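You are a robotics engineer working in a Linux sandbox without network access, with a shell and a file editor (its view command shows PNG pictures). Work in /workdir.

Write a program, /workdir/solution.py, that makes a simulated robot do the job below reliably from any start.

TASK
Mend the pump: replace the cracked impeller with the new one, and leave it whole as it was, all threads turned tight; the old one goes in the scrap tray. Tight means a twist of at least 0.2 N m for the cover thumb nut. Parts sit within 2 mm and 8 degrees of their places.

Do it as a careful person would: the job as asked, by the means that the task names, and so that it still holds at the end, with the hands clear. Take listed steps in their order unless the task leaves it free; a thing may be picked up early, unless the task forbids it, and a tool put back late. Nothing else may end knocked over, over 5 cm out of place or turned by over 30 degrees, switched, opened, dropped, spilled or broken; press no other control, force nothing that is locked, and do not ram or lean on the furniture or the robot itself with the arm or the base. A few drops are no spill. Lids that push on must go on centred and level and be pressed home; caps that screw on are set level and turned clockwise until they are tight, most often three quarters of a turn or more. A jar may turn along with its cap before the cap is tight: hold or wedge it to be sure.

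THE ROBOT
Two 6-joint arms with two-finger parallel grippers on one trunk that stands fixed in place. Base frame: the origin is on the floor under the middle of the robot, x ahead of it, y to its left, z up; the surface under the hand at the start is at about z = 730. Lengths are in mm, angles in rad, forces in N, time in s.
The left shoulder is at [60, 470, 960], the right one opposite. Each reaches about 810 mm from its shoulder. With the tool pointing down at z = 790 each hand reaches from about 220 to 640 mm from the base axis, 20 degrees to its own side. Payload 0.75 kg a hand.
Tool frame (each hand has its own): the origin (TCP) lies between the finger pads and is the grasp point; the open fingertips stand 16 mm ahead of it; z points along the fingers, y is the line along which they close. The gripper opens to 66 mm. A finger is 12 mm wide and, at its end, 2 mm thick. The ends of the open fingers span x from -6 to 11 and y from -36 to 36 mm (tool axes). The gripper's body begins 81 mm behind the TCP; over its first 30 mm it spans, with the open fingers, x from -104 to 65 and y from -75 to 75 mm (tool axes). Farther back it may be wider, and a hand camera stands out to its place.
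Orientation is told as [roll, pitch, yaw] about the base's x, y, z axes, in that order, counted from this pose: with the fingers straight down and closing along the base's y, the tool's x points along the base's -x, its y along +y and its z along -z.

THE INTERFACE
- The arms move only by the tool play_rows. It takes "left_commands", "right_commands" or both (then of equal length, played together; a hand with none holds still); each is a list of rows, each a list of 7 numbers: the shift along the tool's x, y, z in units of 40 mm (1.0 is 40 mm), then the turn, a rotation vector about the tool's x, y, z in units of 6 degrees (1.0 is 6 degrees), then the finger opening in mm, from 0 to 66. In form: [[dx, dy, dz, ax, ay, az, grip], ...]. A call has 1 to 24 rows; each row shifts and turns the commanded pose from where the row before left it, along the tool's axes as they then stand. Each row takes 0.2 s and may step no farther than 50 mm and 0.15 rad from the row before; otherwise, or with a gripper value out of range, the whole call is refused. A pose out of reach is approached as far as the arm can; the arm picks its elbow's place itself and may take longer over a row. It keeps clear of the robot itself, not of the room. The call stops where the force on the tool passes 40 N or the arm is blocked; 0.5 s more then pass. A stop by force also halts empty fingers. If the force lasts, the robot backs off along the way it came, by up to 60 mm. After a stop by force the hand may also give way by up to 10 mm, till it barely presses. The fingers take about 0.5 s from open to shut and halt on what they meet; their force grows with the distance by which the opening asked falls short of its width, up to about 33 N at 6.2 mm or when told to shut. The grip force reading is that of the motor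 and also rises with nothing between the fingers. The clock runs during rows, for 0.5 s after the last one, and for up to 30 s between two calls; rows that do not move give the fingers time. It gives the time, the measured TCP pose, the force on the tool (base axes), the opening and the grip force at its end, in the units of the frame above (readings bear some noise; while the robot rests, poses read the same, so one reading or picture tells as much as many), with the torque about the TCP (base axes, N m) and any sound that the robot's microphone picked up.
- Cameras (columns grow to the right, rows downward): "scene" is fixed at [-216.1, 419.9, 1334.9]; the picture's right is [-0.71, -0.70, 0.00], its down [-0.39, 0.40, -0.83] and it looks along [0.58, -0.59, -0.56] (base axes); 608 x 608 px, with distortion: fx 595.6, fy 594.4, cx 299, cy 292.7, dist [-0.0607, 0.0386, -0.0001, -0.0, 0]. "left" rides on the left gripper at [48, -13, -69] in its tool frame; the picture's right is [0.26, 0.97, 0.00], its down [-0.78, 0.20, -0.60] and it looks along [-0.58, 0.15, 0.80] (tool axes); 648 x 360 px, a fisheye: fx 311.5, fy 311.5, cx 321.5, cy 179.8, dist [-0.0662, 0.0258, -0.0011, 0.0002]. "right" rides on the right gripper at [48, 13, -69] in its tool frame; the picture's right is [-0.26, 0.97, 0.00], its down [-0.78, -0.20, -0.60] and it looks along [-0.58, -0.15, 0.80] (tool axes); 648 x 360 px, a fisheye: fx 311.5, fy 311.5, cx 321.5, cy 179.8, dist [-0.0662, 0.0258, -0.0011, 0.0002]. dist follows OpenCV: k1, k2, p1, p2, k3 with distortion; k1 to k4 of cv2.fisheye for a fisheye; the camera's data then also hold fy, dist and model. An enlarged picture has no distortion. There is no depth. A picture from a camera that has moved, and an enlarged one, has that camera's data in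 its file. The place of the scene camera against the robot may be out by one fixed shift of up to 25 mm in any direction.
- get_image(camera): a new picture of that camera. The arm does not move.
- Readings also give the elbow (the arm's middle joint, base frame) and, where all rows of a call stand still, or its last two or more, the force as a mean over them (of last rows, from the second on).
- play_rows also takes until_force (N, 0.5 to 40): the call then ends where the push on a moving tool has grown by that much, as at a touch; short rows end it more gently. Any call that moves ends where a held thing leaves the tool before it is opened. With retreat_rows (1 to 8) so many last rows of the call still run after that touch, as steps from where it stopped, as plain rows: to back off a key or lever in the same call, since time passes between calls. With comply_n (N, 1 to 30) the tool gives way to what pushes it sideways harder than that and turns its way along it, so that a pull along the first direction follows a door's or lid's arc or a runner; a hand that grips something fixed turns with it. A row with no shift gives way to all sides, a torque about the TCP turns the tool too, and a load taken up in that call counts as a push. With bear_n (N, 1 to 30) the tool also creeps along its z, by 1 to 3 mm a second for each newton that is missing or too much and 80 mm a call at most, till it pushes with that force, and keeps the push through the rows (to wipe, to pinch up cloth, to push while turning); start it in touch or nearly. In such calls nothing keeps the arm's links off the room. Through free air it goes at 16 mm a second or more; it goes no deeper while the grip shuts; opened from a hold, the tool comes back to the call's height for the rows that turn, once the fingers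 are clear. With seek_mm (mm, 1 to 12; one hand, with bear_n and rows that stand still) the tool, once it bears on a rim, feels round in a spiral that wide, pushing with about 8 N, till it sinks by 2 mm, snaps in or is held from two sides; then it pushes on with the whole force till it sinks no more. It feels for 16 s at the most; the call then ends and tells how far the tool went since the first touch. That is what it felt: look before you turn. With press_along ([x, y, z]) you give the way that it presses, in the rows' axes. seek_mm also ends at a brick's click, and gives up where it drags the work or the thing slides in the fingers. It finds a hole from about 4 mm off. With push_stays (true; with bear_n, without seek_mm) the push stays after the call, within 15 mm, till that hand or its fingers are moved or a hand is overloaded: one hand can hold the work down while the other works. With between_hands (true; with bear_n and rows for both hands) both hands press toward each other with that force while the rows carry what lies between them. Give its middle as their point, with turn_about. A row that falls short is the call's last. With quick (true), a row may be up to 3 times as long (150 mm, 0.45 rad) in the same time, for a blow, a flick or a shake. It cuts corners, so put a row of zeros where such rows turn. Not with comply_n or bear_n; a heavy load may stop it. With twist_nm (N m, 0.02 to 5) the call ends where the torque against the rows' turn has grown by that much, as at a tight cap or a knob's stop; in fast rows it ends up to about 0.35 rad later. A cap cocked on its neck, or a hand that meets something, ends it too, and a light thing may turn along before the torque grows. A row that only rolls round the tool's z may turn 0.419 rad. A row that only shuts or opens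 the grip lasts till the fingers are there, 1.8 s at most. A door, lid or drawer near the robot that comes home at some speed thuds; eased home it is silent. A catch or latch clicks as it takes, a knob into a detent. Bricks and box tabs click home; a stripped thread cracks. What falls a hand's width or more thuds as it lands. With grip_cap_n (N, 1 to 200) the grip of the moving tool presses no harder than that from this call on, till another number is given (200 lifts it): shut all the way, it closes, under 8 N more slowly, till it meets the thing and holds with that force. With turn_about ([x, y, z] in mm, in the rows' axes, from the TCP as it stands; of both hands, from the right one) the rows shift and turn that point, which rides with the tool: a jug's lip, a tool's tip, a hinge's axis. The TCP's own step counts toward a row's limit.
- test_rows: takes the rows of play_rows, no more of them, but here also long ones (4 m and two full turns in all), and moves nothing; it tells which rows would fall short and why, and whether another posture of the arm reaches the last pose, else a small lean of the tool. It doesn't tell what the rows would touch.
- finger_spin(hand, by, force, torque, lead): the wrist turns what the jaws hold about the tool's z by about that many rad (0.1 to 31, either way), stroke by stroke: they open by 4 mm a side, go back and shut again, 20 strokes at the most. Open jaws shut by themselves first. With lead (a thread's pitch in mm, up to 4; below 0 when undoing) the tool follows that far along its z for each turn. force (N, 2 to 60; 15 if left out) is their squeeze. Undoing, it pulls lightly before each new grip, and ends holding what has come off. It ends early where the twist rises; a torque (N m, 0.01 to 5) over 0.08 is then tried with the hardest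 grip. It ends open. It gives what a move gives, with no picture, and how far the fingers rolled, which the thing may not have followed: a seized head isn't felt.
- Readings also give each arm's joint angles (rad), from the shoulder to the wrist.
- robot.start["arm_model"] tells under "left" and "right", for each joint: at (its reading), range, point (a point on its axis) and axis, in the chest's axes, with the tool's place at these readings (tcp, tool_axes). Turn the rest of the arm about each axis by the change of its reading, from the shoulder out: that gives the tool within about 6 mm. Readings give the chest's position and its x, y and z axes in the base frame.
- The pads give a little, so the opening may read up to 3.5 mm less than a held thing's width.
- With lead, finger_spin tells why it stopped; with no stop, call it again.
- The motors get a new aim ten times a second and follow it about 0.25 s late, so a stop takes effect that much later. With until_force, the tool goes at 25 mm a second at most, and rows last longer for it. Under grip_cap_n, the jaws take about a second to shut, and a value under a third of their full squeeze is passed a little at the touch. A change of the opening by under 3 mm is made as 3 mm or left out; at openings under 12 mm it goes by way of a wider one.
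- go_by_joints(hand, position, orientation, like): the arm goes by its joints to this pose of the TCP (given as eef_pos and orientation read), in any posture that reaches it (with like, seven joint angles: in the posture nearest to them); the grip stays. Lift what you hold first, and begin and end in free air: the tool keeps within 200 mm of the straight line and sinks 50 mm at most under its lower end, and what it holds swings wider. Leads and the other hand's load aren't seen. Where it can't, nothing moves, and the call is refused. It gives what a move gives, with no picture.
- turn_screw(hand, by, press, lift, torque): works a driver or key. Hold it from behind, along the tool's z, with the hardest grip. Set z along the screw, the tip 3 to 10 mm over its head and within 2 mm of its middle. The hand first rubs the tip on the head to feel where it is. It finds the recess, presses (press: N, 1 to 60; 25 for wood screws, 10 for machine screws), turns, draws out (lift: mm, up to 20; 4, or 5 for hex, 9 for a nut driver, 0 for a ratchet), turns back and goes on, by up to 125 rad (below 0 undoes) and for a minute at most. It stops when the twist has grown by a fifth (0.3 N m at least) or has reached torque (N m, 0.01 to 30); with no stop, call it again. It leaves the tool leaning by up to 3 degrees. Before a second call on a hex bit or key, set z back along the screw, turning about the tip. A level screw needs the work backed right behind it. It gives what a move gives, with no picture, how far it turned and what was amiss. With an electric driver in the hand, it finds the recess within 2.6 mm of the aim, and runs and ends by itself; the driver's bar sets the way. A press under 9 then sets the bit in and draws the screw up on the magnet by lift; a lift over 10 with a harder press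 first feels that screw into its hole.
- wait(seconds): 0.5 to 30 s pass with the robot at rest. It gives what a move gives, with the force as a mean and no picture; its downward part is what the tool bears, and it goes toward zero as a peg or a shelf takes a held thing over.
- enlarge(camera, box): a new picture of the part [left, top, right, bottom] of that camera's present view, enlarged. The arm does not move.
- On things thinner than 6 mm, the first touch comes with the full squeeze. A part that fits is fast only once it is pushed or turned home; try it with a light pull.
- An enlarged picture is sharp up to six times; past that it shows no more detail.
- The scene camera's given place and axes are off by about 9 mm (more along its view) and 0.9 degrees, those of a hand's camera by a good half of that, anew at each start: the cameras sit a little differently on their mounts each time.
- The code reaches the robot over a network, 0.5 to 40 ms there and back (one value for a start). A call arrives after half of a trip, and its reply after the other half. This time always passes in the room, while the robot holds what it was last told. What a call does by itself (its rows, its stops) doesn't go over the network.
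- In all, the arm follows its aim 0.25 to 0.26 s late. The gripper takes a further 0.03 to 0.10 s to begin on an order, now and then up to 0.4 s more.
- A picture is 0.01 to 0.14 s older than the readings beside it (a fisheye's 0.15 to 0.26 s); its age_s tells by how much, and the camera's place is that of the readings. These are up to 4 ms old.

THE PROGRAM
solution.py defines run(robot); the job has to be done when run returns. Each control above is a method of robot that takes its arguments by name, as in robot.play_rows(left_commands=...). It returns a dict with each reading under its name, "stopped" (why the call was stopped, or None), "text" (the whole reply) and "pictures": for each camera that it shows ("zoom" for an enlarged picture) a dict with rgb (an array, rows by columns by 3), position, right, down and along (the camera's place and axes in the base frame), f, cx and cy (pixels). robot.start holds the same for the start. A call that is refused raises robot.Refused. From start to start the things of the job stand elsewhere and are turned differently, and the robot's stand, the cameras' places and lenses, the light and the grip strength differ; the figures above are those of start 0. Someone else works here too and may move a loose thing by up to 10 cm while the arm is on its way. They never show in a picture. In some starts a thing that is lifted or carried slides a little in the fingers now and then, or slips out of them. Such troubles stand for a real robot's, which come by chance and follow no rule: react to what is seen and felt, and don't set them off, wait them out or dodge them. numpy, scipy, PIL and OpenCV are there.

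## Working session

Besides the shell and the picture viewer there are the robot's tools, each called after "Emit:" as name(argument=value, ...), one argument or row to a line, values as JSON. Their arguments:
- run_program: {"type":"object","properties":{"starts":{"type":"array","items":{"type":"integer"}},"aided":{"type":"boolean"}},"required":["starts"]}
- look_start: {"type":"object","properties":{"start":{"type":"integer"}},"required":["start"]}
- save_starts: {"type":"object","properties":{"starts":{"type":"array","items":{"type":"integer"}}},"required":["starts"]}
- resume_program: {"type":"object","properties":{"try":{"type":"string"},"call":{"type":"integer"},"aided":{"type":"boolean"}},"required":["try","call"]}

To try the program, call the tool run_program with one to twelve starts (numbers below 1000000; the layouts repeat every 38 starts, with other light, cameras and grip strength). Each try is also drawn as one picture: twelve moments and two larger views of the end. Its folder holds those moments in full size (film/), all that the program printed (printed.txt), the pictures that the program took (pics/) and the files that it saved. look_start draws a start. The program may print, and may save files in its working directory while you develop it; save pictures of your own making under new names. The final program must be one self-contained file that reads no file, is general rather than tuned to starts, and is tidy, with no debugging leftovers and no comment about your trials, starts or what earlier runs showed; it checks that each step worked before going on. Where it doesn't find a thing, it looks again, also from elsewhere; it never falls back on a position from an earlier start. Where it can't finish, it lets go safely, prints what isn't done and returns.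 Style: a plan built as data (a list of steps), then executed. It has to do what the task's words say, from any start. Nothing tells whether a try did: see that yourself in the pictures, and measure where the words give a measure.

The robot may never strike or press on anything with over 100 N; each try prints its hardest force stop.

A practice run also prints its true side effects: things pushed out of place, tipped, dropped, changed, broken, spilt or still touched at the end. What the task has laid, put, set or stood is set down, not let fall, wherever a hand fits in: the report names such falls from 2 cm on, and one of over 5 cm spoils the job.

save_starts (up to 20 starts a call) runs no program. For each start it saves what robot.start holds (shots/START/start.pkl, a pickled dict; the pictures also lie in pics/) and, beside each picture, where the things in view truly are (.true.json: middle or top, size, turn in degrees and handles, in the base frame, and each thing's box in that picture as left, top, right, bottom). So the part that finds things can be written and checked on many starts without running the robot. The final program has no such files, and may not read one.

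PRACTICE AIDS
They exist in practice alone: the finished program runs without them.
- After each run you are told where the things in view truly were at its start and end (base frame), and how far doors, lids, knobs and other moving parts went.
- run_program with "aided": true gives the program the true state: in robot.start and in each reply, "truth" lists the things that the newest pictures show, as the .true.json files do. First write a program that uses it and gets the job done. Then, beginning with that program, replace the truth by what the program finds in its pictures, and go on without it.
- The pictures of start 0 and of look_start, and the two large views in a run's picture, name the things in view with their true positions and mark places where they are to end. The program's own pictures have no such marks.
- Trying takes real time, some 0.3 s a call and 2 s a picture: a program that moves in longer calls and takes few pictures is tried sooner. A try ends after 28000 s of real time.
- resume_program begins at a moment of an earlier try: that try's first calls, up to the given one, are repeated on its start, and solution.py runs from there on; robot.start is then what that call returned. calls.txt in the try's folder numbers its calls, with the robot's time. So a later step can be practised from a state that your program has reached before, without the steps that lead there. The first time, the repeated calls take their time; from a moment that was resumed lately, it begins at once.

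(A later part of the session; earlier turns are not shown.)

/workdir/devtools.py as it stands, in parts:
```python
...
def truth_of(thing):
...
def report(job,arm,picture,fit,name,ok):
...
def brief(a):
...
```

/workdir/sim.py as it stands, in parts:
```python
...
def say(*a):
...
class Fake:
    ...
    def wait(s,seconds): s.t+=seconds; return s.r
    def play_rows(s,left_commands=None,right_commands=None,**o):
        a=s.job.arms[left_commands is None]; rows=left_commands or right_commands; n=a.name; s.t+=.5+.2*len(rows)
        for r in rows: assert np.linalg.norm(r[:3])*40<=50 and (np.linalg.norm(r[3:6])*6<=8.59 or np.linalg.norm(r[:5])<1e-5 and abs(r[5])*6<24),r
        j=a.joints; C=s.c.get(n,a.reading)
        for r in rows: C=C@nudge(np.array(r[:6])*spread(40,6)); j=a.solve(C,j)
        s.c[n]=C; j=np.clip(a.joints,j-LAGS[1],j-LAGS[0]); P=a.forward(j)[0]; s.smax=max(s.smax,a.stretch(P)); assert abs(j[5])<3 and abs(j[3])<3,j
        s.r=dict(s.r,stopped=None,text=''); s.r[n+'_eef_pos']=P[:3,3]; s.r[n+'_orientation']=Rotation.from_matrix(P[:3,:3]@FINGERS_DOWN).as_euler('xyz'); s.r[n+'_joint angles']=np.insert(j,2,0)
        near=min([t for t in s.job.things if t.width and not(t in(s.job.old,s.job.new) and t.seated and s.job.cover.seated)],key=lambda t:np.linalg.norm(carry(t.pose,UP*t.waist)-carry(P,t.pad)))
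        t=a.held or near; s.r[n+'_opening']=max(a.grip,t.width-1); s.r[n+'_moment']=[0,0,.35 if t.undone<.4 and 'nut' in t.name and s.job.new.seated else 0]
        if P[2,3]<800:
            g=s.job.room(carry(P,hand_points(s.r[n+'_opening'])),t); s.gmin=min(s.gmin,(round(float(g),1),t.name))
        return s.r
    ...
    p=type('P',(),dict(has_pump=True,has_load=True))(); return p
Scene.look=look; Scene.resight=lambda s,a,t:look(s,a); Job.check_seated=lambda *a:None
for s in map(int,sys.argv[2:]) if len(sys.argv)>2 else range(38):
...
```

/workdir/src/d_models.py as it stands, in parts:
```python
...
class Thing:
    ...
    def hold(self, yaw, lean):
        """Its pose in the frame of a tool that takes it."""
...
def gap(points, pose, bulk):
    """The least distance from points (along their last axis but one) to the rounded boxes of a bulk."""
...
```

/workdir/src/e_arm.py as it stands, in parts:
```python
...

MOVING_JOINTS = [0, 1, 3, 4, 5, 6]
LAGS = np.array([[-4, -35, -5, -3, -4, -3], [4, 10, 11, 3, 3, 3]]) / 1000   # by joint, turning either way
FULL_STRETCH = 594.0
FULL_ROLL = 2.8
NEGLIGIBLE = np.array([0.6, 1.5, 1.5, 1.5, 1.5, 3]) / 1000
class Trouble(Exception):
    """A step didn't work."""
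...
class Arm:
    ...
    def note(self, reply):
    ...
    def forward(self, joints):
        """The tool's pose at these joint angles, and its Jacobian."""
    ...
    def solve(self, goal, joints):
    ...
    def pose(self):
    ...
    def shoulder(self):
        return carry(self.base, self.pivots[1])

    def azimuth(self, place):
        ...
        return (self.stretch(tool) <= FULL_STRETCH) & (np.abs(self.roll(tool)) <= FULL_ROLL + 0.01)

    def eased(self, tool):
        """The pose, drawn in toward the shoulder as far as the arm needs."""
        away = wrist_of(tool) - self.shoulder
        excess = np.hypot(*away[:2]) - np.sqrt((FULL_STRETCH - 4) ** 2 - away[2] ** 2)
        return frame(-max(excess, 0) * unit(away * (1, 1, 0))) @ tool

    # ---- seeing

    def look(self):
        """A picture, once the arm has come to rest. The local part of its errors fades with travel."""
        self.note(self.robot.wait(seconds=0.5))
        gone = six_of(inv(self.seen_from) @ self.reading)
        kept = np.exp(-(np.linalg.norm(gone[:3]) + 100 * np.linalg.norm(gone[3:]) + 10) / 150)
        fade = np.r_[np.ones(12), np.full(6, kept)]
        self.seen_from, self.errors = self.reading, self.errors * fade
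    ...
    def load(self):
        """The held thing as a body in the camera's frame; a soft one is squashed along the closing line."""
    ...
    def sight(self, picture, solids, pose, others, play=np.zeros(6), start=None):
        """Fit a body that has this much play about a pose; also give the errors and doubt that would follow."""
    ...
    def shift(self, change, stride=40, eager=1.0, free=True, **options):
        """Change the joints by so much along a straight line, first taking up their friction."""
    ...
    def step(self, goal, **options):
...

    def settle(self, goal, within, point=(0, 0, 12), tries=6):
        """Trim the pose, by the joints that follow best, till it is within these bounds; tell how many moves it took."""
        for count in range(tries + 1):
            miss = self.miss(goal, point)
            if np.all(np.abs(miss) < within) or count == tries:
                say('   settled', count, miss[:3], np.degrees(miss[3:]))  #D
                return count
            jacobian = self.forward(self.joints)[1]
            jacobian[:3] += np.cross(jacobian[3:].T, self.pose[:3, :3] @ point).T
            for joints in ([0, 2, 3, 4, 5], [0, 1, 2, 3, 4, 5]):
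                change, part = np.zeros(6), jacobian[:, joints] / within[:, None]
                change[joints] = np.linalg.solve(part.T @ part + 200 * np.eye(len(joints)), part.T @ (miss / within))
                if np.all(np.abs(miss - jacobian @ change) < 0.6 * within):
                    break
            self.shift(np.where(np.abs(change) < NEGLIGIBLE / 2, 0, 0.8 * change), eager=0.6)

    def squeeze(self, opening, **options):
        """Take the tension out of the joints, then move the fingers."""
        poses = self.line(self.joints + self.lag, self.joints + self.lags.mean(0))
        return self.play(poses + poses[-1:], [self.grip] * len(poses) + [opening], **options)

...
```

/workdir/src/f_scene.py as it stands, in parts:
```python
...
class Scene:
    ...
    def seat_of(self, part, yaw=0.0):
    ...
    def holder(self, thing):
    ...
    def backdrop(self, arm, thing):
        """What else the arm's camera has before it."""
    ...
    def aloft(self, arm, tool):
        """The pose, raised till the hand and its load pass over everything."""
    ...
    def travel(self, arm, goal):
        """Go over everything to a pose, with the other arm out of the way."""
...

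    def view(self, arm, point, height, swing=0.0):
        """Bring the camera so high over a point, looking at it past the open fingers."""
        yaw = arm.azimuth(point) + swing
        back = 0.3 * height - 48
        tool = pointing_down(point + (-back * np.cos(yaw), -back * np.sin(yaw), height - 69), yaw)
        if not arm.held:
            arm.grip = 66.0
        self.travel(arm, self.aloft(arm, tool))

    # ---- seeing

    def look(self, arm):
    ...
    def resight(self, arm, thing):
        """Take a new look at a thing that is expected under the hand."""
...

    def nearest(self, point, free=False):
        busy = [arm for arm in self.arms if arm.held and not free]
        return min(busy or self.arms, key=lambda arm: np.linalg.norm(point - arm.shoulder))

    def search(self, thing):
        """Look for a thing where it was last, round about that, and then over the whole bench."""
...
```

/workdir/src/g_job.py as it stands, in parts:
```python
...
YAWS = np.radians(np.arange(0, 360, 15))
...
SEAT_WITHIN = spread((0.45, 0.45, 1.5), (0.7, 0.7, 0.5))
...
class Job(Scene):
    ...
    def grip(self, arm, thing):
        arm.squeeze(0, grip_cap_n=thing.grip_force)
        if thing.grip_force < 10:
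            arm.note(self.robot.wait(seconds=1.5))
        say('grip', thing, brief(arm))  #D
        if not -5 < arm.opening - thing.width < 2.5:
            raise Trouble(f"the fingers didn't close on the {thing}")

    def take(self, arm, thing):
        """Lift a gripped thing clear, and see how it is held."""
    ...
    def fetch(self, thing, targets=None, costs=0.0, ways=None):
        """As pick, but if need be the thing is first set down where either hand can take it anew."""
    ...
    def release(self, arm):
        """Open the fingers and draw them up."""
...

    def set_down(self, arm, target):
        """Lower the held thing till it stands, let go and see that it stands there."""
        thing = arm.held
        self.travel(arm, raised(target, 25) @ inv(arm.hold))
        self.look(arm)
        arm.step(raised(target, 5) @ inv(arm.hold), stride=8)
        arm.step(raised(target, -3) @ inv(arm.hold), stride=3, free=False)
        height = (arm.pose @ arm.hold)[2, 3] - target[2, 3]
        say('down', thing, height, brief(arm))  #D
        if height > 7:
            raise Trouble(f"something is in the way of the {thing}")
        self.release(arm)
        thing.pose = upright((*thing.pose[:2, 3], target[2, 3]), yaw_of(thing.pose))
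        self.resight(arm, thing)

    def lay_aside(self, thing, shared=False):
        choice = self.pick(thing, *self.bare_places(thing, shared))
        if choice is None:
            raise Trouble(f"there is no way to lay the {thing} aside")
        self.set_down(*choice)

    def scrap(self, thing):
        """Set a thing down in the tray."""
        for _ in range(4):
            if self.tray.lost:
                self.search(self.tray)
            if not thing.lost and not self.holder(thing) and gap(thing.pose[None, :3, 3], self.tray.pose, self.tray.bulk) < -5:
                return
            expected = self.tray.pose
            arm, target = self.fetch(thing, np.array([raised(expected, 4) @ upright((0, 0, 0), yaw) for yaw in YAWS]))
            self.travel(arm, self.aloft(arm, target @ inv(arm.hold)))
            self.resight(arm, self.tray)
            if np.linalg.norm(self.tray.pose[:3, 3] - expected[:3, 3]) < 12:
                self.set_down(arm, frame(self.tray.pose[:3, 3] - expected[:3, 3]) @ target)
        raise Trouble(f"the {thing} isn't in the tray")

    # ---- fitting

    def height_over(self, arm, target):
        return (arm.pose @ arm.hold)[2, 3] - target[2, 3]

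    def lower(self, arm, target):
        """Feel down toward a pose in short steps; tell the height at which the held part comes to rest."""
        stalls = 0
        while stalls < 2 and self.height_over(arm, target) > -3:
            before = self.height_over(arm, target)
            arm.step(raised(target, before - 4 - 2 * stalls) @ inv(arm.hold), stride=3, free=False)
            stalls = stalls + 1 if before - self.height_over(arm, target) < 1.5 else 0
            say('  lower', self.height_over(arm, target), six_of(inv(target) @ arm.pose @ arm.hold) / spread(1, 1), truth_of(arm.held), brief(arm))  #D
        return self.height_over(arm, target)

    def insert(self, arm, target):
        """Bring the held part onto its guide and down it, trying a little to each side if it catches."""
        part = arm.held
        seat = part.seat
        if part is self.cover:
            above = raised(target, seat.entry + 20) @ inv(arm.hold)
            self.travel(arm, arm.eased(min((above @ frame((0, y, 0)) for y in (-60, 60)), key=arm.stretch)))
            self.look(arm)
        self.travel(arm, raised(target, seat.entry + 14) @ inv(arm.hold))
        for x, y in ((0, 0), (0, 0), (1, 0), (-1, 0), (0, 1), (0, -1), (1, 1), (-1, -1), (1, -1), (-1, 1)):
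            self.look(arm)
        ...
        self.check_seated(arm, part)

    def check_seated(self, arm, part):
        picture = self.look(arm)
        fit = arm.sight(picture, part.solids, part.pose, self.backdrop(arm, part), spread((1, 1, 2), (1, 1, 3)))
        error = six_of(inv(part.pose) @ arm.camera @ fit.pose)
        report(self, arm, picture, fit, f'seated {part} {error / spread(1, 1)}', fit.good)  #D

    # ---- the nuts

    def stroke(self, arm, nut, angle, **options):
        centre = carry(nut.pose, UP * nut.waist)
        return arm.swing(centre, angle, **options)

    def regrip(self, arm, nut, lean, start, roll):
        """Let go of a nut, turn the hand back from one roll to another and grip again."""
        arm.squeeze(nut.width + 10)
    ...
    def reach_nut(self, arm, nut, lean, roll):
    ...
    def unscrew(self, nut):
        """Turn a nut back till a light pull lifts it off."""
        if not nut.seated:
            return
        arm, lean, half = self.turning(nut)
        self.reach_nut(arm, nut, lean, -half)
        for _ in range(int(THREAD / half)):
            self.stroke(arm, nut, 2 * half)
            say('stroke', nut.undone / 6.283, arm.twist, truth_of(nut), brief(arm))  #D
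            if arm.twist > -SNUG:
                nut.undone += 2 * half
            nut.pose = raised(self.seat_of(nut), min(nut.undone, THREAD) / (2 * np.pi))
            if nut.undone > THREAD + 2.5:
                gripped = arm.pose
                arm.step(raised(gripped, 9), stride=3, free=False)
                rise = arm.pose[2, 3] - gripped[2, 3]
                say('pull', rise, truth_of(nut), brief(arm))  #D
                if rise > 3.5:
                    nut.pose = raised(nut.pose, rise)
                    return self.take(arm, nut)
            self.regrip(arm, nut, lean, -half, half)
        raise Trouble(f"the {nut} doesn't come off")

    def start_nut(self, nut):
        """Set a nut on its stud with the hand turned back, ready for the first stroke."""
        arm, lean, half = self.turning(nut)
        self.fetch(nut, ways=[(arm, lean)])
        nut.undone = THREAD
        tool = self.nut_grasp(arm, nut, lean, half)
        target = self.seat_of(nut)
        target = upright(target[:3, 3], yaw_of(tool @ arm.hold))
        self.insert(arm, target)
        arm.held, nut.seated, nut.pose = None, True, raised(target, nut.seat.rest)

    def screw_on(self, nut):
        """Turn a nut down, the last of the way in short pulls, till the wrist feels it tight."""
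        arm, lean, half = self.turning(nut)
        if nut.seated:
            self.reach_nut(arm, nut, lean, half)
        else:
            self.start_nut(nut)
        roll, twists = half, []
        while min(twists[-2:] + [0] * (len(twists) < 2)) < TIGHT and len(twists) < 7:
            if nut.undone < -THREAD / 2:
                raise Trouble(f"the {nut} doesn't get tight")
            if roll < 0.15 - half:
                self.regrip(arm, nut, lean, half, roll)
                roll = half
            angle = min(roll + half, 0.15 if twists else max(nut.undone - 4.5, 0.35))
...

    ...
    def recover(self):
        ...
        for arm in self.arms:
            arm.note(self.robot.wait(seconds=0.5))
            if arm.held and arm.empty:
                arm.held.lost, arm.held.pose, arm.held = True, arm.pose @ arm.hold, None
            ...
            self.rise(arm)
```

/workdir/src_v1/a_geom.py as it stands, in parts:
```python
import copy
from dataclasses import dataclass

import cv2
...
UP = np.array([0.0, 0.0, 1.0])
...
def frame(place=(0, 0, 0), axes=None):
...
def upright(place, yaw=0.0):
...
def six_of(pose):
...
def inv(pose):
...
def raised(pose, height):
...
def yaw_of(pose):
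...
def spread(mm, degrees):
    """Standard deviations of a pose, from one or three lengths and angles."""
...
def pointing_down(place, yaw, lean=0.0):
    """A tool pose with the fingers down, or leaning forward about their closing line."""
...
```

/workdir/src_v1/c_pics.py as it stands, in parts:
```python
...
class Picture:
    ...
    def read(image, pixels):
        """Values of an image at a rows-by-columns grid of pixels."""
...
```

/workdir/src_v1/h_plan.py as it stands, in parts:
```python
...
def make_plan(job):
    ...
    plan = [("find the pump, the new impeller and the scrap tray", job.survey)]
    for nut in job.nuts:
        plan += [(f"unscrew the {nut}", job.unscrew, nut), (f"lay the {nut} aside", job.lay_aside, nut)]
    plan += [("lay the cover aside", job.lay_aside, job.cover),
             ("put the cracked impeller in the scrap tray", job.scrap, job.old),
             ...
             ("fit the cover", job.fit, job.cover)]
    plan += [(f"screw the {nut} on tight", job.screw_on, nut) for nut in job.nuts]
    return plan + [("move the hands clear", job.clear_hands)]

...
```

```bash
cd /workdir; cp -r src src_v2; cat runs/022_start0/dev.txt | cut -c1-230 | grep -v "^.*spot" | sed -n 231,330p; ls runs/022_start0 | grep -v "^fit" | head -30; tail -30 runs/022_start0/printed.txt
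```

```text
[384 596s]    settled 6 [0.32 0.68 0.5 ] [ 0.16 -0.02 -0.06]
[385 598s]   lower 12.32 [-0.24 -0.71 12.32 -0.3  -0.12  0.06] T(351,99,833 y46 t1) F=[-0.5, -1.0, 6.3] M=[0.18, 0.11, 0.0] open=24.8 ff=33.1 lag=[-4. 16.  2. -1. -3.  1.]
[386 599s]   lower 8.6 [-1.02 -0.64  8.6  -0.18  0.14  0.06] T(350,99,830 y46 t1) F=[0.0, -0.6, 2.8] M=[0.16, 0.12, 0.04] open=24.8 ff=33.0 lag=[-4. 12.  1. -4. -3.  2.]
[387 600s]   lower 7.2 [-0.88 -0.35  7.2  -0.16  0.03  0.06] T(350,99,828 y46 t0) F=[1.2, -3.5, 12.1] M=[0.22, 0.15, -0.01] open=24.8 ff=33.1 lag=[-5. 17.  3. -2. -8.  1.]
[388 602s]   lower 7.21 [-0.78 -0.47  7.21 -0.21  0.02  0.06] T(350,99,828 y46 t0) F=[-1.8, 1.4, 15.8] M=[0.22, 0.2, 0.03] open=24.8 ff=32.7 lag=[ -5.  23.   3.  -2. -15.   1.]
[389 605s] screw 5.11 0.02 T(350,99,827 y85 t0) F=[-7.0, 7.6, 6.5] M=[-0.21, 0.07, 0.02] open=24.8 ff=33.3 lag=[ -4.  20.  -1.  -5.  -8. -12.]
[393 612s]    settled 2 [ 0.43 -1.05  0.59] [ 0.63  0.44 -0.48]
[394 613s] grip left thumb nut F=[5.3, -5.6, 3.2] M=[0.19, 0.07, 0.03] open=24.8 ff=33.3 lag=[-1. -3. -2.  1.  3.  0.]
[395 617s] screw 4.22 0.09 T(350,99,826 y126 t0) F=[1.6, -2.0, -0.6] M=[-0.27, -0.02, 0.09] open=24.5 ff=33.4 lag=[ -4.  -3.  -3.   4.   5. -12.]
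[399 623s]    settled 2 [ 1.02 -0.42  0.08] [ 0.73  0.53 -0.2 ]
[400 625s] grip left thumb nut F=[3.3, -3.0, -0.6] M=[0.1, -0.33, 0.02] open=24.1 ff=33.3 lag=[-1. -3. -3.  3.  6. -3.]
[401 628s] screw 3.33 -0.01 T(350,99,825 y164 t0) F=[0.6, 0.0, -0.8] M=[-0.11, -0.09, -0.01] open=24.1 ff=32.8 lag=[ -1.  -4.  -1.   2.   4. -13.]
[408 638s]    settled 5 [ 0.64  0.06 -0.4 ] [0.63 0.45 0.15]
[409 639s] grip left thumb nut F=[1.5, -0.6, -0.6] M=[0.11, 0.29, -0.01] open=24.8 ff=32.9 lag=[-2. -3. -7.  2. -2. -3.]
[410 643s] screw 2.44 0.07 T(350,99,824 y-158 t0) F=[1.1, -0.7, 0.4] M=[0.02, 0.32, 0.07] open=24.8 ff=33.2 lag=[ -2.  -4.  -7.   2.  -1. -18.]
[412 647s]    settled 0 [ 0.94  0.46 -1.6 ] [ 0.62  0.5  -0.08]
[413 648s] grip left thumb nut F=[1.5, 0.1, -0.3] M=[0.04, 0.26, 0.06] open=24.8 ff=33.3 lag=[ -2.  -4.  -5.   4.  -5. -11.]
[414 652s] screw 1.54 0.06 T(350,99,824 y-118 t0) F=[0.1, -1.7, 0.0] M=[0.15, 0.21, 0.06] open=24.8 ff=33.0 lag=[-1. -4. -6. -0. -4. -6.]
[419 660s]    settled 3 [ 0.5  -0.66  1.18] [0.97 0.72 0.03]
[420 661s] grip left thumb nut F=[-1.3, 0.4, -0.5] M=[-0.26, 0.08, 0.02] open=24.1 ff=32.6 lag=[-3. -3. -6.  1.  0. -1.]
[421 664s] screw 0.72 0.03 T(350,99,823 y-54 t0) F=[-1.6, 2.2, -0.1] M=[-0.19, -0.08, 0.03] open=24.1 ff=33.5 lag=[ -3.  -4.  -5.  -2.   2. -12.]
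[422 665s] screw 0.66 0.05 T(350,99,823 y-74 t0) F=[-1.5, 0.3, -0.9] M=[-0.23, 0.0, 0.05] open=24.1 ff=33.1 lag=[ -3.  -4.  -4.  -0.   0. -16.]
[424 669s]    settled 0 [1.21 0.37 0.28] [ 1.11  0.63 -0.37]
[425 670s] grip left thumb nut F=[-0.6, 0.8, 0.2] M=[-0.13, -0.12, 0.02] open=24.8 ff=32.9 lag=[-1. -3. -5.  3.  1. -7.]
[426 671s] screw 0.6 0.06 T(350,99,823 y-93 t0) F=[-0.8, 2.7, 0.6] M=[-0.16, 0.22, 0.06] open=24.8 ff=32.5 lag=[ -1.  -4.  -5.   3.  -0. -17.]
[427 672s] screw 0.55 0.02 T(350,99,823 y-113 t0) F=[1.4, -0.1, 0.8] M=[0.19, 0.16, 0.02] open=24.8 ff=33.1 lag=[ -1.  -4.  -4.   4.  -0. -11.]
[428 672s] screw 0.49 0.04 T(350,99,822 y-133 t0) F=[1.3, -0.2, 0.2] M=[0.23, 0.34, 0.04] open=24.8 ff=33.4 lag=[ -1.  -4.  -5.   4.   1. -17.]
[429 673s] screw 0.44 0.04 T(350,99,822 y-153 t0) F=[0.9, -1.0, -0.9] M=[0.28, 0.29, 0.04] open=24.8 ff=33.3 lag=[ -1.  -3.  -5.   4.   2. -24.]
[430 674s] screw 0.38 0.1 T(350,99,822 y-174 t0) F=[3.2, -3.4, 0.7] M=[0.25, 0.24, 0.1] open=24.8 ff=33.7 lag=[ -1.  -3.  -5.   5.   3. -18.]
[431 675s] screw 0.33 0.01 T(350,99,822 y166 t0) F=[3.6, -3.0, 0.6] M=[0.07, 0.15, 0.01] open=24.8 ff=32.7 lag=[ -1.  -2.  -6.   3.   6. -20.]
[432 676s] screw 0.27 0.03 T(350,99,822 y146 t0) F=[3.1, -2.7, -0.4] M=[0.04, 0.16, 0.03] open=24.8 ff=33.0 lag=[ -1.  -3.  -6.   4.   7. -18.]
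[433 676s] screw 0.21 0.02 T(350,99,822 y126 t0) F=[2.3, -2.2, -0.3] M=[-0.03, 0.17, 0.02] open=24.8 ff=33.3 lag=[ -1.  -3.  -6.   3.   6. -21.]
[434 677s] screw 0.16 0.01 T(350,99,822 y106 t0) F=[1.3, -1.9, 0.5] M=[-0.14, 0.19, 0.01] open=24.8 ff=33.1 lag=[ -1.  -4.  -5.   1.   5. -16.]
[435 678s] screw 0.1 0.01 T(350,99,822 y85 t0) F=[0.0, -0.7, -0.3] M=[-0.06, 0.16, 0.01] open=24.8 ff=33.0 lag=[ -1.  -4.  -5.   1.   5. -13.]
[436 678s] screw 0.05 0.03 T(350,99,822 y66 t0) F=[1.3, -0.5, 0.0] M=[0.02, 0.15, 0.03] open=24.8 ff=33.1 lag=[ -1.  -4.  -5.  -0.   5. -17.]
[437 679s] screw -0.01 0.08 T(350,99,822 y46 t0) F=[1.8, -2.2, 0.7] M=[0.04, 0.16, 0.08] open=24.8 ff=33.4 lag=[ -1.  -3.  -6.  -0.   5. -21.]
[438 680s] screw -0.06 0.33 T(350,99,822 y27 t0) F=[0.5, -1.2, -0.4] M=[0.02, 0.0, 0.33] open=24.8 ff=33.2 lag=[ -2.  -3.  -6.   1.   3. -37.]
[439 681s] screw -0.09 0.27 T(350,99,822 y25 t0) F=[1.2, -1.5, -1.1] M=[-0.07, -0.04, 0.27] open=24.8 ff=33.1 lag=[ -1.  -3.  -6.   0.   3. -30.]
[440 681s] screw -0.11 0.18 T(350,99,822 y25 t0) F=[-1.6, 0.6, 0.0] M=[-0.05, -0.06, 0.18] open=24.5 ff=33.1 lag=[ -1.  -4.  -5.  -0.   2. -22.]
[441 682s] screw -0.17 0.53 T(350,99,822 y16 t0) F=[2.2, -1.8, -1.9] M=[0.26, 0.15, 0.53] open=24.5 ff=33.4 lag=[  1.  -3.  -5.   0.   3. -49.]
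[442 683s] screw -0.19 0.26 T(350,99,822 y15 t0) F=[3.8, -5.2, -4.7] M=[0.28, -0.03, 0.26] open=24.5 ff=32.5 lag=[  2.  -5.  -3.   3.   8. -27.]
[443 684s] screw -0.21 0.36 T(350,99,822 y15 t0) F=[7.0, -8.8, -3.1] M=[0.29, 0.0, 0.36] open=24.1 ff=32.9 lag=[  2.  -4.  -3.   4.  16. -38.]
[447 691s]    settled 2 [ 0.35  0.27 -0.84] [ 0.62  0.49 -0.37]
[448 692s] grip left thumb nut F=[0.9, -1.6, 0.8] M=[0.07, 0.28, 0.01] open=24.8 ff=33.8 lag=[-2. -1. -7.  2. -1. -2.]
[449 692s] screw -0.24 0.31 T(350,99,822 y15 t0) F=[-0.1, -0.8, -0.4] M=[-0.03, 0.06, 0.31] open=24.8 ff=32.8 lag=[ -2.  -1.  -6.   2.  -1. -35.]
[453 696s] l pump OK 0.75/317 arm [-0.4 -0.4  0.3  0.  -0.  -0. ]  
[453 696s] l seated left thumb nut [-0.01 -0.06  0.16  0.1   0.03  0.01] OK 0.89/155 arm [-0.  0.  0.  0.  0. -0.] (346.4,104.1,815.2 y0.0 t0.1) T(350,99,822 y15 t0)
[453 696s] DONE screw the left thumb nut on tight cpu 61.05
[453 696s] choose right thumb nut 0.6 ('right', False)
[458 706s] r pump OK 0.80/87 arm [-0.6 -0.3 -0.1  0.  -0.1  0.1]  
[458 706s] r resight right thumb nut OK 0.88/156 arm [ 0.  -0.  -0.2  0.  -0.  -0. ] (416.1,-81.0,730.0 y179.7 t0.0) T(420,-85,737 y-138 t0)
[461 709s] r pump OK 0.83/86 arm [-0.1 -0.2  0.  -0.  -0.   0. ]  
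[461 709s] r resight right thumb nut OK 0.79/161 arm [ 0. -0. -0.  0. -0. -0.] (415.9,-81.3,730.0 y179.7 t0.0) T(420,-85,737 y-138 t0)
[465 714s]    settled 3 [ 0.12  0.14 -0.37] [ 0.6  -0.27 -0.3 ]
[466 716s] grip right thumb nut F=[-1.9, -2.6, -0.6] M=[0.06, 0.01, 0.02] open=24.1 ff=33.1 lag=[  1. -11.   8.  -2.  -8.  -4.]
[470 720s] r hold right thumb nut 0.95/156 waist [-0.3 -0.1 10.8] change [0.  0.1 0.3] (410.9,-84.3,843.3 y179.5 t1.6) T(414,-88,850 y-137 t2) open 24.1
[470 720s] r pump OK 0.74/96 arm [-0.2  0.  -0.1 -0.  -0.1  0. ]  
[470 720s] choose right thumb nut 0.0 ('right', False)
[475 730s] r hold right thumb nut 0.90/149 waist [-0.7 -0.2 11.6] change [-0.   0.7  0.1] (347.1,-3.2,840.2 y37.1 t1.1) T(351,-8,848 y80 t0) open 24.1
[475 730s] r pump OK 0.73/365 arm [-0.2 -0.1 -0.4 -0.2 -0.1  0. ]  
[482 738s]    settled 6 [ 0.31 -0.8  -1.66] [ 0.2  -0.13  0.3 ]
[483 740s]   lower 14.3 [ 0.93  0.98 14.3  -0.09 -0.06 -0.01] T(351,-7,837 y80 t1) F=[1.9, 3.4, 2.5] M=[-0.17, 0.2, 0.0] open=24.1 ff=32.9 lag=[ -3.  -3.  28.   2. -19. -10.]
[484 741s]   lower 13.11 [ 1.11  1.55 13.11  0.12 -0.18  0.38] T(351,-7,835 y81 t1) F=[1.3, 2.2, 1.4] M=[-0.25, 0.07, -0.01] open=24.1 ff=32.8 lag=[ -2.  -3.  27.   4. -17.  -2.]
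[485 742s]   lower 11.75 [ 1.28  1.37 11.75  0.19 -0.41 -0.01] T(351,-7,834 y80 t1) F=[-1.7, -3.1, 8.2] M=[-0.13, 0.08, 0.01] open=24.1 ff=32.6 lag=[ -2.   9.  22.   4. -13.  -4.]
[487 744s] r hold right thumb nut 0.88/152 waist [-0.7 -0.2 11.5] change [0.  0.6 0.1] (346.9,-1.7,826.7 y36.8 t1.1) T(351,-7,834 y80 t1) open 24.1
[487 744s] r pump OK 0.80/310 arm [-0.1 -0.1  0.2 -0.1 -0.1 -0. ]  
[490 746s] r hold right thumb nut 0.91/151 waist [-0.7 -0.2 11.6] change [-0.  -0.3  0.1] (346.8,-2.1,832.4 y36.7 t0.4) T(351,-7,840 y80 t1) open 24.1
[490 746s] r pump OK 0.88/276 arm [-0.1  0.  -0.1 -0.1 -0.  -0.1]  
[493 750s]    settled 2 [ 0.03  0.44 -0.33] [-0.28  0.11 -0.25]
[494 752s]   lower 11.32 [ 0.48  0.04 11.32  0.11 -0.25  0.08] T(351,-8,834 y81 t1) F=[-3.3, -4.1, 0.9] M=[-0.23, 0.06, 0.02] open=24.1 ff=33.6 lag=[ 2.  6.  7.  3. -4.  1.]
[495 753s]   lower 11.52 [ 2.18  0.95 11.52  0.22 -0.36 -0.04] T(352,-7,834 y80 t1) F=[-2.6, -5.1, 5.1] M=[-0.28, 0.13, 0.05] open=24.1 ff=32.9 lag=[  2.   4.  18.   2. -15.  -1.]
[496 754s]   lower 11.4 [ 2.6   0.82 11.4   0.34 -0.88 -0.15] T(352,-6,834 y81 t1) F=[5.9, 8.1, 13.5] M=[-0.27, 0.18, -0.02] open=24.1 ff=33.0 lag=[ 2. 14. 20.  1. -3. -3.]
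[498 756s] r hold right thumb nut 0.89/153 waist [-0.7 -0.2 11.4] change [ 0.  -0.5  0.1] (348.1,-1.5,826.6 y36.7 t0.6) T(352,-6,834 y81 t1) open 24.1
[498 756s] r pump OK 0.87/285 arm [ 0.2 -0.1  0.1 -0.  -0.  -0. ]  
[501 758s] r hold right thumb nut 0.92/152 waist [-0.9 -0.3 11.7] change [ 0.  -0.8  0.2] (347.4,-2.4,833.7 y36.6 t0.6) T(352,-7,841 y81 t1) open 24.1
[501 758s] r pump OK 0.87/280 arm [ 0.1  0.   0.  -0.1 -0.   0. ]  
[506 765s]    settled 4 [ 0.44 -0.36 -0.7 ] [-0.11  0.04  0.01]
[507 766s]   lower 11.0 [-0.09  0.09 11.    0.01 -0.1  -0.01] T(351,-9,834 y81 t1) F=[-3.3, -4.7, 0.9] M=[0.16, -0.03, -0.02] open=24.1 ff=33.1 lag=[-1.  4. 13.  2. -4. -3.]
[508 767s]   lower 10.48 [-0.22  0.14 10.48  0.    0.02  0.1 ] T(351,-9,833 y81 t1) F=[-7.7, -9.8, 3.9] M=[-0.06, 0.01, 0.05] open=24.1 ff=33.3 lag=[ -1.   7.  15.   1. -16.  -1.]
[509 769s]   lower 6.35 [-0.94  0.61  6.35  0.    0.19  0.11] T(350,-9,829 y81 t2) F=[-0.6, 0.6, 2.6] M=[-0.16, 0.16, 0.0] open=24.1 ff=32.8 lag=[ -2.   5.  19.   0. -15.  -2.]
[510 770s]   lower 5.15 [-1.23  0.56  5.15  0.    0.19  0.11] T(350,-9,828 y81 t0) F=[1.8, 3.0, 11.5] M=[-0.28, 0.23, -0.02] open=24.1 ff=32.4 lag=[ -2.   7.  17.   0. -16.  -2.]
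[511 772s]   lower 5.18 [-1.17  0.57  5.18  0.01  0.02  0.11] T(350,-9,828 y81 t0) F=[-0.2, 1.7, 15.9] M=[-0.37, 0.19, 0.01] open=24.1 ff=33.0 lag=[ -2.  14.  16.   1. -19.  -2.]
[512 775s] screw 5.11 0.0 T(350,-9,827 y122 t0) F=[-3.0, -3.2, 8.0] M=[-0.27, -0.03, 0.01] open=24.1 ff=33.0 lag=[ -4.  12.  13.   3. -12.   9.]
[514 779s]    settled 0 [-0.81 -1.15  0.61] [-0.92  0.05 -0.59]
[515 780s] grip right thumb nut F=[4.7, 5.4, 1.5] M=[-0.25, 0.13, 0.03] open=24.5 ff=33.5 lag=[  0. -14.  10.   7.  -2.   1.]
[516 784s] screw 4.22 0.03 T(350,-9,826 y159 t0) F=[2.8, 3.8, 0.3] M=[-0.27, -0.08, 0.04] open=24.1 ff=32.6 lag=[ -0. -14.   8.   5.  -1.  11.]
[518 788s]    settled 0 [-0.52 -1.07  0.1 ] [-0.99  0.14 -0.6 ]
[519 789s] grip right thumb nut F=[4.9, 5.3, 1.3] M=[-0.25, 0.04, 0.02] open=24.8 ff=32.9 lag=[  1. -16.  13.   4.  -5.   3.]
[520 793s] screw 3.33 0.0 T(350,-9,825 y-161 t0) F=[0.2, -1.6, 0.7] M=[-0.2, -0.05, 0.01] open=24.8 ff=33.0 lag=[ -0. -16.  10.   4.  -0.  10.]
[523 798s]    settled 1 [-0.33 -0.15  0.5 ] [-0.9   0.2  -0.49]
[524 800s] grip right thumb nut F=[4.2, 6.8, 0.3] M=[-0.22, 0.1, -0.01] open=24.1 ff=33.1 lag=[  1. -15.  12.   3.  -4.  -1.]
[525 803s] screw 2.44 -0.0 T(350,-9,824 y-119 t0) F=[2.7, 5.0, -1.0] M=[-0.07, -0.23, 0.0] open=24.1 ff=33.3 lag=[  0. -15.  11.   3.  -3.  14.]
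[527 807s]    settled 0 [-0.43  0.16 -0.29] [-0.89  0.21 -0.72]
[528 808s] grip right thumb nut F=[4.1, 6.4, 0.7] M=[-0.23, 0.05, 0.06] open=24.5 ff=33.2 lag=[  0. -15.  12.   3.  -4.   5.]
[529 812s] screw 1.54 0.04 T(350,-9,824 y-83 t0) F=[2.0, 3.9, 0.0] M=[-0.1, -0.1, 0.04] open=24.1 ff=33.0 lag=[ -0. -16.  11.   3.  -3.  13.]
[531 816s]    settled 0 [-0.12  0.05 -0.78] [-0.98  0.15 -1.  ]
[532 817s] grip right thumb nut F=[4.4, 6.4, 0.7] M=[-0.3, 0.08, 0.06] open=24.8 ff=32.9 lag=[  1. -15.  12.   3.  -4.   5.]
[533 820s] screw 0.72 0.02 T(350,-9,823 y-23 t0) F=[-5.1, -6.0, 0.1] M=[0.06, -0.25, 0.02] open=24.8 ff=33.1 lag=[ -0. -15.  11.   5.  -2.  15.]
[534 821s] screw 0.66 0.03 T(350,-9,823 y-43 t0) F=[-3.0, -4.1, -0.2] M=[-0.03, -0.24, 0.03] open=24.8 ff=33.2 lag=[ -0. -15.  11.   5.  -3.   8.]
[536 826s]    settled 0 [-0.97  0.03 -1.39] [-1.02  0.4  -0.95]
calls.txt
dev.txt
film
film.png
log.pkl
pics
printed.txt
solution.py
state143.pkl
state155.pkl
state179.pkl
state208.pkl
state276.pkl
state33.pkl
state333.pkl
state453.pkl
state555.pkl
state556.pkl
state78.pkl
state88.pkl
The pump is mended.
```

```bash
cd /workdir; python - <<'EOF'
import re
def sub(path, old, new, count=1):
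    s=open(path).read(); assert s.count(old)>=1, old; assert count!=1 or s.count(old)==1, old
    open(path,'w').write(s.replace(old,new))
def between(path, a, b, new):
    s=open(path).read(); i=s.index(a); j=s.index(b,i) if b else len(s)
    open(path,'w').write(s[:i]+new+s[j:])

between('src/e_arm.py','    def settle(','    def squeeze(','''    def settle(self, goal, within, point=(0, 0, 12), short=0.0):
        """Trim the pose, by the joints that follow best, till it is within these bounds of the goal.

        With short, it stays so far above the goal, on the arc along which the shoulder alone would sink it.
        """
        for count in range(7):
            miss, jacobian = self.miss(goal, point), self.forward(self.joints)[1]
            jacobian[:3] += np.cross(jacobian[3:].T, self.pose[:3, :3] @ point).T
            if short:
                arc = jacobian[:, SHOULDER] / jacobian[2, SHOULDER] * (1, 1, 0, 1, 1, 1)
                miss, jacobian = miss - arc * miss[2] + np.r_[UP * short, 0, 0, 0], jacobian - np.outer(arc, jacobian[2])
            if np.all(np.abs(miss) < within) or count == 6:
                say('   settled', count, miss[:3], np.degrees(miss[3:]))  #D
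                return
            for joints in ([0, 2, 3, 4, 5], [0, 1, 2, 3, 4, 5]):
                change, part = np.zeros(6), jacobian[:, joints] / within[:, None]
                change[joints] = np.linalg.solve(part.T @ part + 200 * np.eye(len(joints)), part.T @ (miss / within))
                if np.all(np.abs(miss - jacobian @ change) < 0.6 * within):
                    break
            self.shift(np.where(np.abs(change) < NEGLIGIBLE / 2, 0, 0.8 * change), eager=0.6)

    def sink(self, depth):
        """Go down by the shoulder alone; friction keeps the other joints as they were trimmed."""
        self.shift(-depth / self.forward(self.joints)[1][2, SHOULDER] * np.eye(6)[SHOULDER], stride=2, free=False)

''')
sub('src/e_arm.py','MOVING_JOINTS = [0, 1, 3, 4, 5, 6]\n','MOVING_JOINTS = [0, 1, 3, 4, 5, 6]\nSHOULDER = 1\n')
sub('src/e_arm.py','self.pivots[1])','self.pivots[SHOULDER])')

between('src/f_scene.py','    def view(','    # ---- seeing','''    def view(self, arm, point, height, swing=0.0):
        """Bring the camera so high over a point, looking at it past the open fingers or beside the load."""
        yaw = arm.azimuth(point) + swing
        if arm.held:
            tools = [pointing_down(point, yaw) @ frame((0.3 * height - 48, side * 0.55 * height, 69 - height))
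                     for side in (-1, 1)]
        else:
            arm.grip, tools = 66.0, [pointing_down(point, yaw) @ frame((0.3 * height - 48, 0, 69 - height))]
        self.travel(arm, self.aloft(arm, min(tools, key=arm.stretch)))

''')

between('src/g_job.py','    def set_down(','    def lay_aside(','''    def set_down(self, arm, target, into=None):
        """Lower the held thing till it stands, let go and see that it stands there."""
        thing = arm.held
        self.travel(arm, raised(target, 25) @ inv(arm.hold))
        picture = self.look(arm)
        if into and self.has_left(arm, picture, into):
            raise Moved
        arm.step(raised(target, 5) @ inv(arm.hold), stride=8)
        arm.step(raised(target, -3) @ inv(arm.hold), stride=3, free=False)
        say('down', thing, self.height_over(arm, target), brief(arm))  #D
        if self.height_over(arm, target) > 7:
            raise Trouble(f"something is in the way of the {thing}")
        self.release(arm)
        thing.pose = upright((*thing.pose[:2, 3], target[2, 3]), yaw_of(thing.pose))
        self.resight(arm, thing)

''')
between('src/g_job.py','    def scrap(','    # ---- the nuts','''    def scrap(self, thing):
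        """Set a thing down in the tray."""
        tray = self.tray
        for _ in range(5):
            if tray.lost:
                self.search(tray)
            if not (thing.lost or self.holder(thing)) and gap(thing.pose[None, :3, 3], tray.pose, tray.bulk) < -5:
                return
            places = np.array([upright((0, 0, 4), yaw) for yaw in YAWS])
            arm, _ = self.fetch(thing, tray.pose @ places)
            self.view(arm, tray.pose[:3, 3], 220)
            self.resight(arm, tray)
            with suppress(Moved):
                self.set_down(*self.fetch(thing, tray.pose @ places), into=tray)
        raise Trouble(f"the {thing} isn't in the tray")

    # ---- fitting

    def height_over(self, arm, target):
        return (arm.pose @ arm.hold)[2, 3] - target[2, 3]

    def enter(self, arm, target):
        """Line the held part up just over its guide and sink it; tell whether the guide has taken it."""
        entry = arm.held.seat.entry
        arm.step(raised(target, entry + 5) @ inv(arm.hold), stride=5)
        arm.settle(raised(target, entry) @ inv(arm.hold), SEAT_WITHIN, arm.hold[:3, 3], short=4)
        for depth in (4.5, 6.5):
            arm.sink(self.height_over(arm, target) - entry + depth)
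            say('  sink', six_of(inv(target) @ arm.pose @ arm.hold) / spread(1, 1), truth_of(arm.held), brief(arm))  #D
            if self.height_over(arm, target) < entry - 2:
                return True
        return False

    def lower(self, arm, target):
        """Feel down the guide in short steps; tell whether the held part gets to the end of it."""
        stalls, rest = 0, arm.held.seat.rest
        while stalls < 2 and self.height_over(arm, target) > rest + 0.5:
            before = self.height_over(arm, target)
            arm.step(raised(target, max(before - 6, rest - 3) - 2 * stalls) @ inv(arm.hold), stride=3, free=False)
            stalls = stalls + 1 if before - self.height_over(arm, target) < 1.5 else 0
            say('  lower', six_of(inv(target) @ arm.pose @ arm.hold) / spread(1, 1), truth_of(arm.held), brief(arm))  #D
        return self.height_over(arm, target) < rest + 2.5

    def insert(self, arm, target):
        """Bring the held part onto its guide and down it, trying a little to each side if it catches."""
        part = arm.held
        seat = part.seat
        if part is self.cover:
            above = raised(target, seat.entry + 20) @ inv(arm.hold)
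            self.travel(arm, arm.eased(min((above @ frame((0, y, 0)) for y in (-60, 60)), key=arm.stretch)))
            self.look(arm)
        self.travel(arm, raised(target, seat.entry + 14) @ inv(arm.hold))
        for x, y in ((0, 0), (0, 0), (0, 0), (1, 0), (-1, 0), (0, 1), (0, -1), (1, 1), (-1, -1), (1, -1), (-1, 1)):
            self.look(arm)
            aim = frame((x, y, 0)) @ target
            if self.enter(arm, aim) and self.lower(arm, aim):
                return
            arm.step(raised(arm.pose, seat.entry + 12 - self.height_over(arm, target)), stride=4, free=False)
        raise Trouble(f"the {part} doesn't go on")

    def fit(self, part):
        """Put a part on its shaft or studs."""
        targets = np.array([self.seat_of(part, yaw) for yaw in np.arange(0, 6.28, part.seat.period)])
        arm, target = self.fetch(part, targets)
        self.insert(arm, target)
        self.release(arm)
        part.seated, part.pose, part.undone = True, raised(target, part.seat.rest), part.seat.rest * 2 * np.pi
        self.check_seated(arm, part)

    def check_seated(self, arm, part):
        picture = self.look(arm)
        fit = arm.sight(picture, part.solids, part.pose, self.backdrop(arm, part), spread((1, 1, 2), (1, 1, 3)))
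        error = six_of(inv(part.pose) @ arm.camera @ fit.pose)
        report(self, arm, picture, fit, f'seated {part} {error / spread(1, 1)}', fit.good)  #D

''')
sub('src/g_job.py','''                arm.step(raised(gripped, 9), stride=3, free=False)''','''                arm.step(raised(gripped, 13), stride=3, free=False)''')
sub('src/g_job.py','''                if rise > 3.5:
                    nut.pose = raised(nut.pose, rise)
                    return self.take(arm, nut)
''','''                if rise > 5.5:
                    nut.pose = raised(nut.pose, rise)
                    return self.take(arm, nut)
                arm.step(gripped, stride=3, free=False)
''')
between('src/g_job.py','    def start_nut(','    def screw_on(','')
sub('src/g_job.py','''        if nut.seated:
            self.reach_nut(arm, nut, lean, half)
        else:
            self.start_nut(nut)
''','''        self.reach_nut(arm, nut, lean, half)
''')
sub('src/g_job.py','arm.note(self.robot.wait(seconds=0.5))\n            if arm.held and arm.empty','arm.note(self.robot.wait(seconds=1.5))\n            if arm.held and arm.empty')
sub('src/a_geom.py','import copy\n','import copy\nfrom contextlib import suppress\n')
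sub('src/f_scene.py','''    def nearest(''','''    def has_left(self, arm, picture, thing):
        """Whether what little shows of a thing says that it isn't in its place any more."""
        fit = arm.sight(picture, thing.solids, thing.pose, self.backdrop(arm, thing), spread((2, 2, 0.3), (0.2, 0.2, 2)))
        report(self, arm, picture, fit, f'still {thing}', fit.support > 0.45)  #D
        return fit.seen > 20 and fit.support < 0.45

    def nearest(''')
sub('src/h_plan.py','''    plan += [(f"screw the {nut} on tight", job.screw_on, nut) for nut in job.nuts]
''','''    for nut in job.nuts:
        plan += [(f"set the {nut} on its stud", job.fit, nut), (f"screw the {nut} tight", job.screw_on, nut)]
''')
EOF
sed -i 's/Job.check_seated=lambda \*a:None/Job.check_seated=lambda *a:None; Scene.has_left=lambda *a:False/' sim.py
sed -i "s/t=a.held or near; s.r\[n+'_opening'\]/s.r[n+'_finger_force']=30; t=a.held or near; s.r[n+'_opening']/" sim.py
timeout 550 python sim.py q 0 1 7 8 17 25 29 2>&1 | tail -20
```

```text
0 [350.  45.] left 0 t=555 smax=590 gap=(10.0, 'cracked impeller') cpu=3 [0.0, 0.0] choices 15 inf []
1 [450.  -5.] left 0 t=544 smax=590 gap=(9.0, 'cracked impeller') cpu=3 [0.0, 0.0] choices 15 inf []
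7 [ 450. -105.] left 0 t=555 smax=590 gap=(8.6, 'cracked impeller') cpu=4 [0.0, 0.0] choices 18 inf ['cracked impeller']
8 [500.  95.] left 0 t=802 smax=590 gap=(9.3, 'cracked impeller') cpu=5 [0.0, 0.3] choices 18 inf ['new impeller']
17 [450. -55.] left 0 t=788 smax=590 gap=(10.0, 'cracked impeller') cpu=5 [0.3, 0.0] choices 18 inf ['cracked impeller']
25 [350.  45.] left 0 t=548 smax=590 gap=(10.0, 'cracked impeller') cpu=3 [0.0, 0.0] choices 15 inf []
29 [450. 145.] left 0 t=570 smax=590 gap=(10.0, 'cracked impeller') cpu=4 [0.0, 0.0] choices 18 inf ['new impeller']
```

```bash
cd /workdir; python build.py dev
```

```text
1502 lines
```

Emit:
run_program(
  starts=[1,7,8],
  aided=true,
)

```text
start 1: the program ran to its end; ended at 380 s after 212 calls; force stops 0; side effects: none; picture: runs/025_start1/film.png
truly, at the start (base frame, mm): new impeller middle [301.0, -92.0, 752.0], turned 128.0 degrees; pump cover middle [450.0, -5.0, 821.0], turned -90.0 degrees; cover thumb nut middle [450.0, 49.0, 822.0], turned -90.0 degrees; cover thumb nut middle [450.0, -59.0, 822.0], turned -90.0 degrees; pump scrap top [427.0, 122.0, 734.0], turned -88.0 degrees; scrap tray middle [427.0, 122.0, 741.0], turned -88.0 degrees
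truly, at the end (base frame, mm): new impeller middle [301.0, -92.0, 752.0], turned 128.0 degrees; pump cover middle [450.0, -5.0, 821.0], turned -90.0 degrees; cover thumb nut middle [310.0, 39.0, 737.0], turned 129.0 degrees; cover thumb nut middle [388.0, -179.0, 737.0], turned 43.0 degrees; pump scrap top [427.0, 122.0, 734.0], turned -88.0 degrees; black lead boot middle [525.0, -431.0, 754.0], turned 0.0 degrees; scrap tray middle [427.0, 122.0, 741.0], turned -88.0 degrees; red lead boot middle [525.0, -493.0, 754.0], turned 0.0 degrees; black coil lead middle [640.0, -431.0, 752.0]; leaflet middle [736.0, -41.0, 856.0], turned -100.0 degrees; red lead boot middle [525.0, -555.0, 754.0], turned 0.0 degrees; red spark plug lead middle [658.0, -493.0, 750.0]
Trying to unscrew the right thumb nut: stopped in row 7 (right hand): the held thing left the tool; the commanded pose is now the measured one.
Trying to lay the right thumb nut aside: the right thumb nut is not where it was.
Trying to lay the right thumb nut aside: the right thumb nut is not where it was.
Trying to lay the right thumb nut aside: the right thumb nut is not where it was.
Trying to lay the right thumb nut aside: the right thumb nut is not where it was.
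Trying to lay the right thumb nut aside: the right thumb nut is not where it was.
Not done: lay the right thumb nut aside; lay the cover aside; put the cracked impeller in the scrap tray; fit the new impeller; fit the cover; set the left thumb nut on its stud; screw the left thumb nut tight; set the right thumb nut on its stud; screw the right thumb nut tight; move the hands clear.

start 7: the program ran to its end; ended at 478 s after 290 calls; force stops 0; side effects: none; picture: runs/025_start7/film.png
truly, at the start (base frame, mm): new impeller middle [315.0, -167.0, 752.0], turned -31.0 degrees; pump cover middle [450.0, -105.0, 821.0], turned -90.0 degrees; cover thumb nut middle [450.0, -51.0, 822.0], turned -90.0 degrees; cover thumb nut middle [450.0, -159.0, 822.0], turned -90.0 degrees; pump scrap top [486.0, 41.0, 734.0], turned -52.0 degrees; scrap tray middle [486.0, 41.0, 741.0], turned -52.0 degrees; black lead boot middle [525.0, -531.0, 754.0], turned 0.0 degrees
truly, at the end (base frame, mm): new impeller middle [315.0, -167.0, 752.0], turned -31.0 degrees; pump cover middle [505.0, -253.0, 741.0], turned -120.0 degrees; cover thumb nut middle [312.0, -59.0, 737.0], turned 163.0 degrees; cover thumb nut middle [400.0, -238.0, 737.0], turned 128.0 degrees; cracked impeller middle [357.0, 87.0, 752.0], turned -86.0 degrees; pump scrap top [486.0, 41.0, 734.0], turned -52.0 degrees; scrap tray middle [486.0, 41.0, 741.0], turned -52.0 degrees; black lead boot middle [525.0, -531.0, 754.0], turned 0.0 degrees; red lead boot middle [525.0, -593.0, 754.0], turned 0.0 degrees
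Trying to put the cracked impeller in the scrap tray: the cracked impeller is not where it was.
Trying to put the cracked impeller in the scrap tray: the fingers didn't close on the cracked impeller.
Trying to put the cracked impeller in the scrap tray: the fingers didn't close on the cracked impeller.
Trying to put the cracked impeller in the scrap tray: the fingers didn't close on the cracked impeller.
Trying to put the cracked impeller in the scrap tray: the fingers didn't close on the cracked impeller.
Not done: put the cracked impeller in the scrap tray; fit the new impeller; fit the cover; set the left thumb nut on its stud; screw the left thumb nut tight; set the right thumb nut on its stud; screw the right thumb nut tight; move the hands clear.

start 8: the program ran to its end; ended at 176 s after 92 calls; force stops 0; side effects: none; picture: runs/025_start8/film.png
truly, at the start (base frame, mm): new impeller middle [473.0, -46.0, 752.0], turned -53.0 degrees; pump cover middle [500.0, 95.0, 821.0], turned -90.0 degrees; cover thumb nut middle [500.0, 149.0, 822.0], turned -90.0 degrees; cover thumb nut middle [500.0, 41.0, 822.0], turned -90.0 degrees; pump scrap top [542.0, 236.0, 734.0], turned 84.0 degrees; black lead boot middle [575.0, -331.0, 754.0], turned 0.0 degrees; scrap tray middle [542.0, 236.0, 741.0], turned 84.0 degrees
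truly, at the end (base frame, mm): new impeller middle [473.0, -46.0, 752.0], turned -53.0 degrees; pump cover middle [500.0, 95.0, 821.0], turned -90.0 degrees; cover thumb nut middle [500.0, 149.0, 822.0], turned -90.0 degrees; cover thumb nut middle [500.0, 41.0, 822.0], turned -90.0 degrees; pump scrap top [542.0, 236.0, 734.0], turned 84.0 degrees; scrap tray middle [542.0, 236.0, 741.0], turned 84.0 degrees; leaflet middle [818.0, 13.0, 856.0], turned -101.0 degrees; red lead boot middle [575.0, -393.0, 754.0], turned 0.0 degrees; black lead boot middle [575.0, -331.0, 754.0], turned 0.0 degrees; red lead boot middle [575.0, -455.0, 754.0], turned 0.0 degrees
Trying to unscrew the left thumb nut: the pump didn't show as expected.
Trying to unscrew the left thumb nut: the pump didn't show as expected.
Trying to unscrew the left thumb nut: the pump didn't show as expected.
Trying to unscrew the left thumb nut: the pump didn't show as expected.
Trying to unscrew the left thumb nut: the pump didn't show as expected.
Not done: unscrew the left thumb nut; lay the left thumb nut aside; unscrew the right thumb nut; lay the right thumb nut aside; lay the cover aside; put the cracked impeller in the scrap tray; fit the new impeller; fit the cover; set the left thumb nut on its stud; screw the left thumb nut tight; set the right thumb nut on its stud; screw the right thumb nut tight; move the hands clear.
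```

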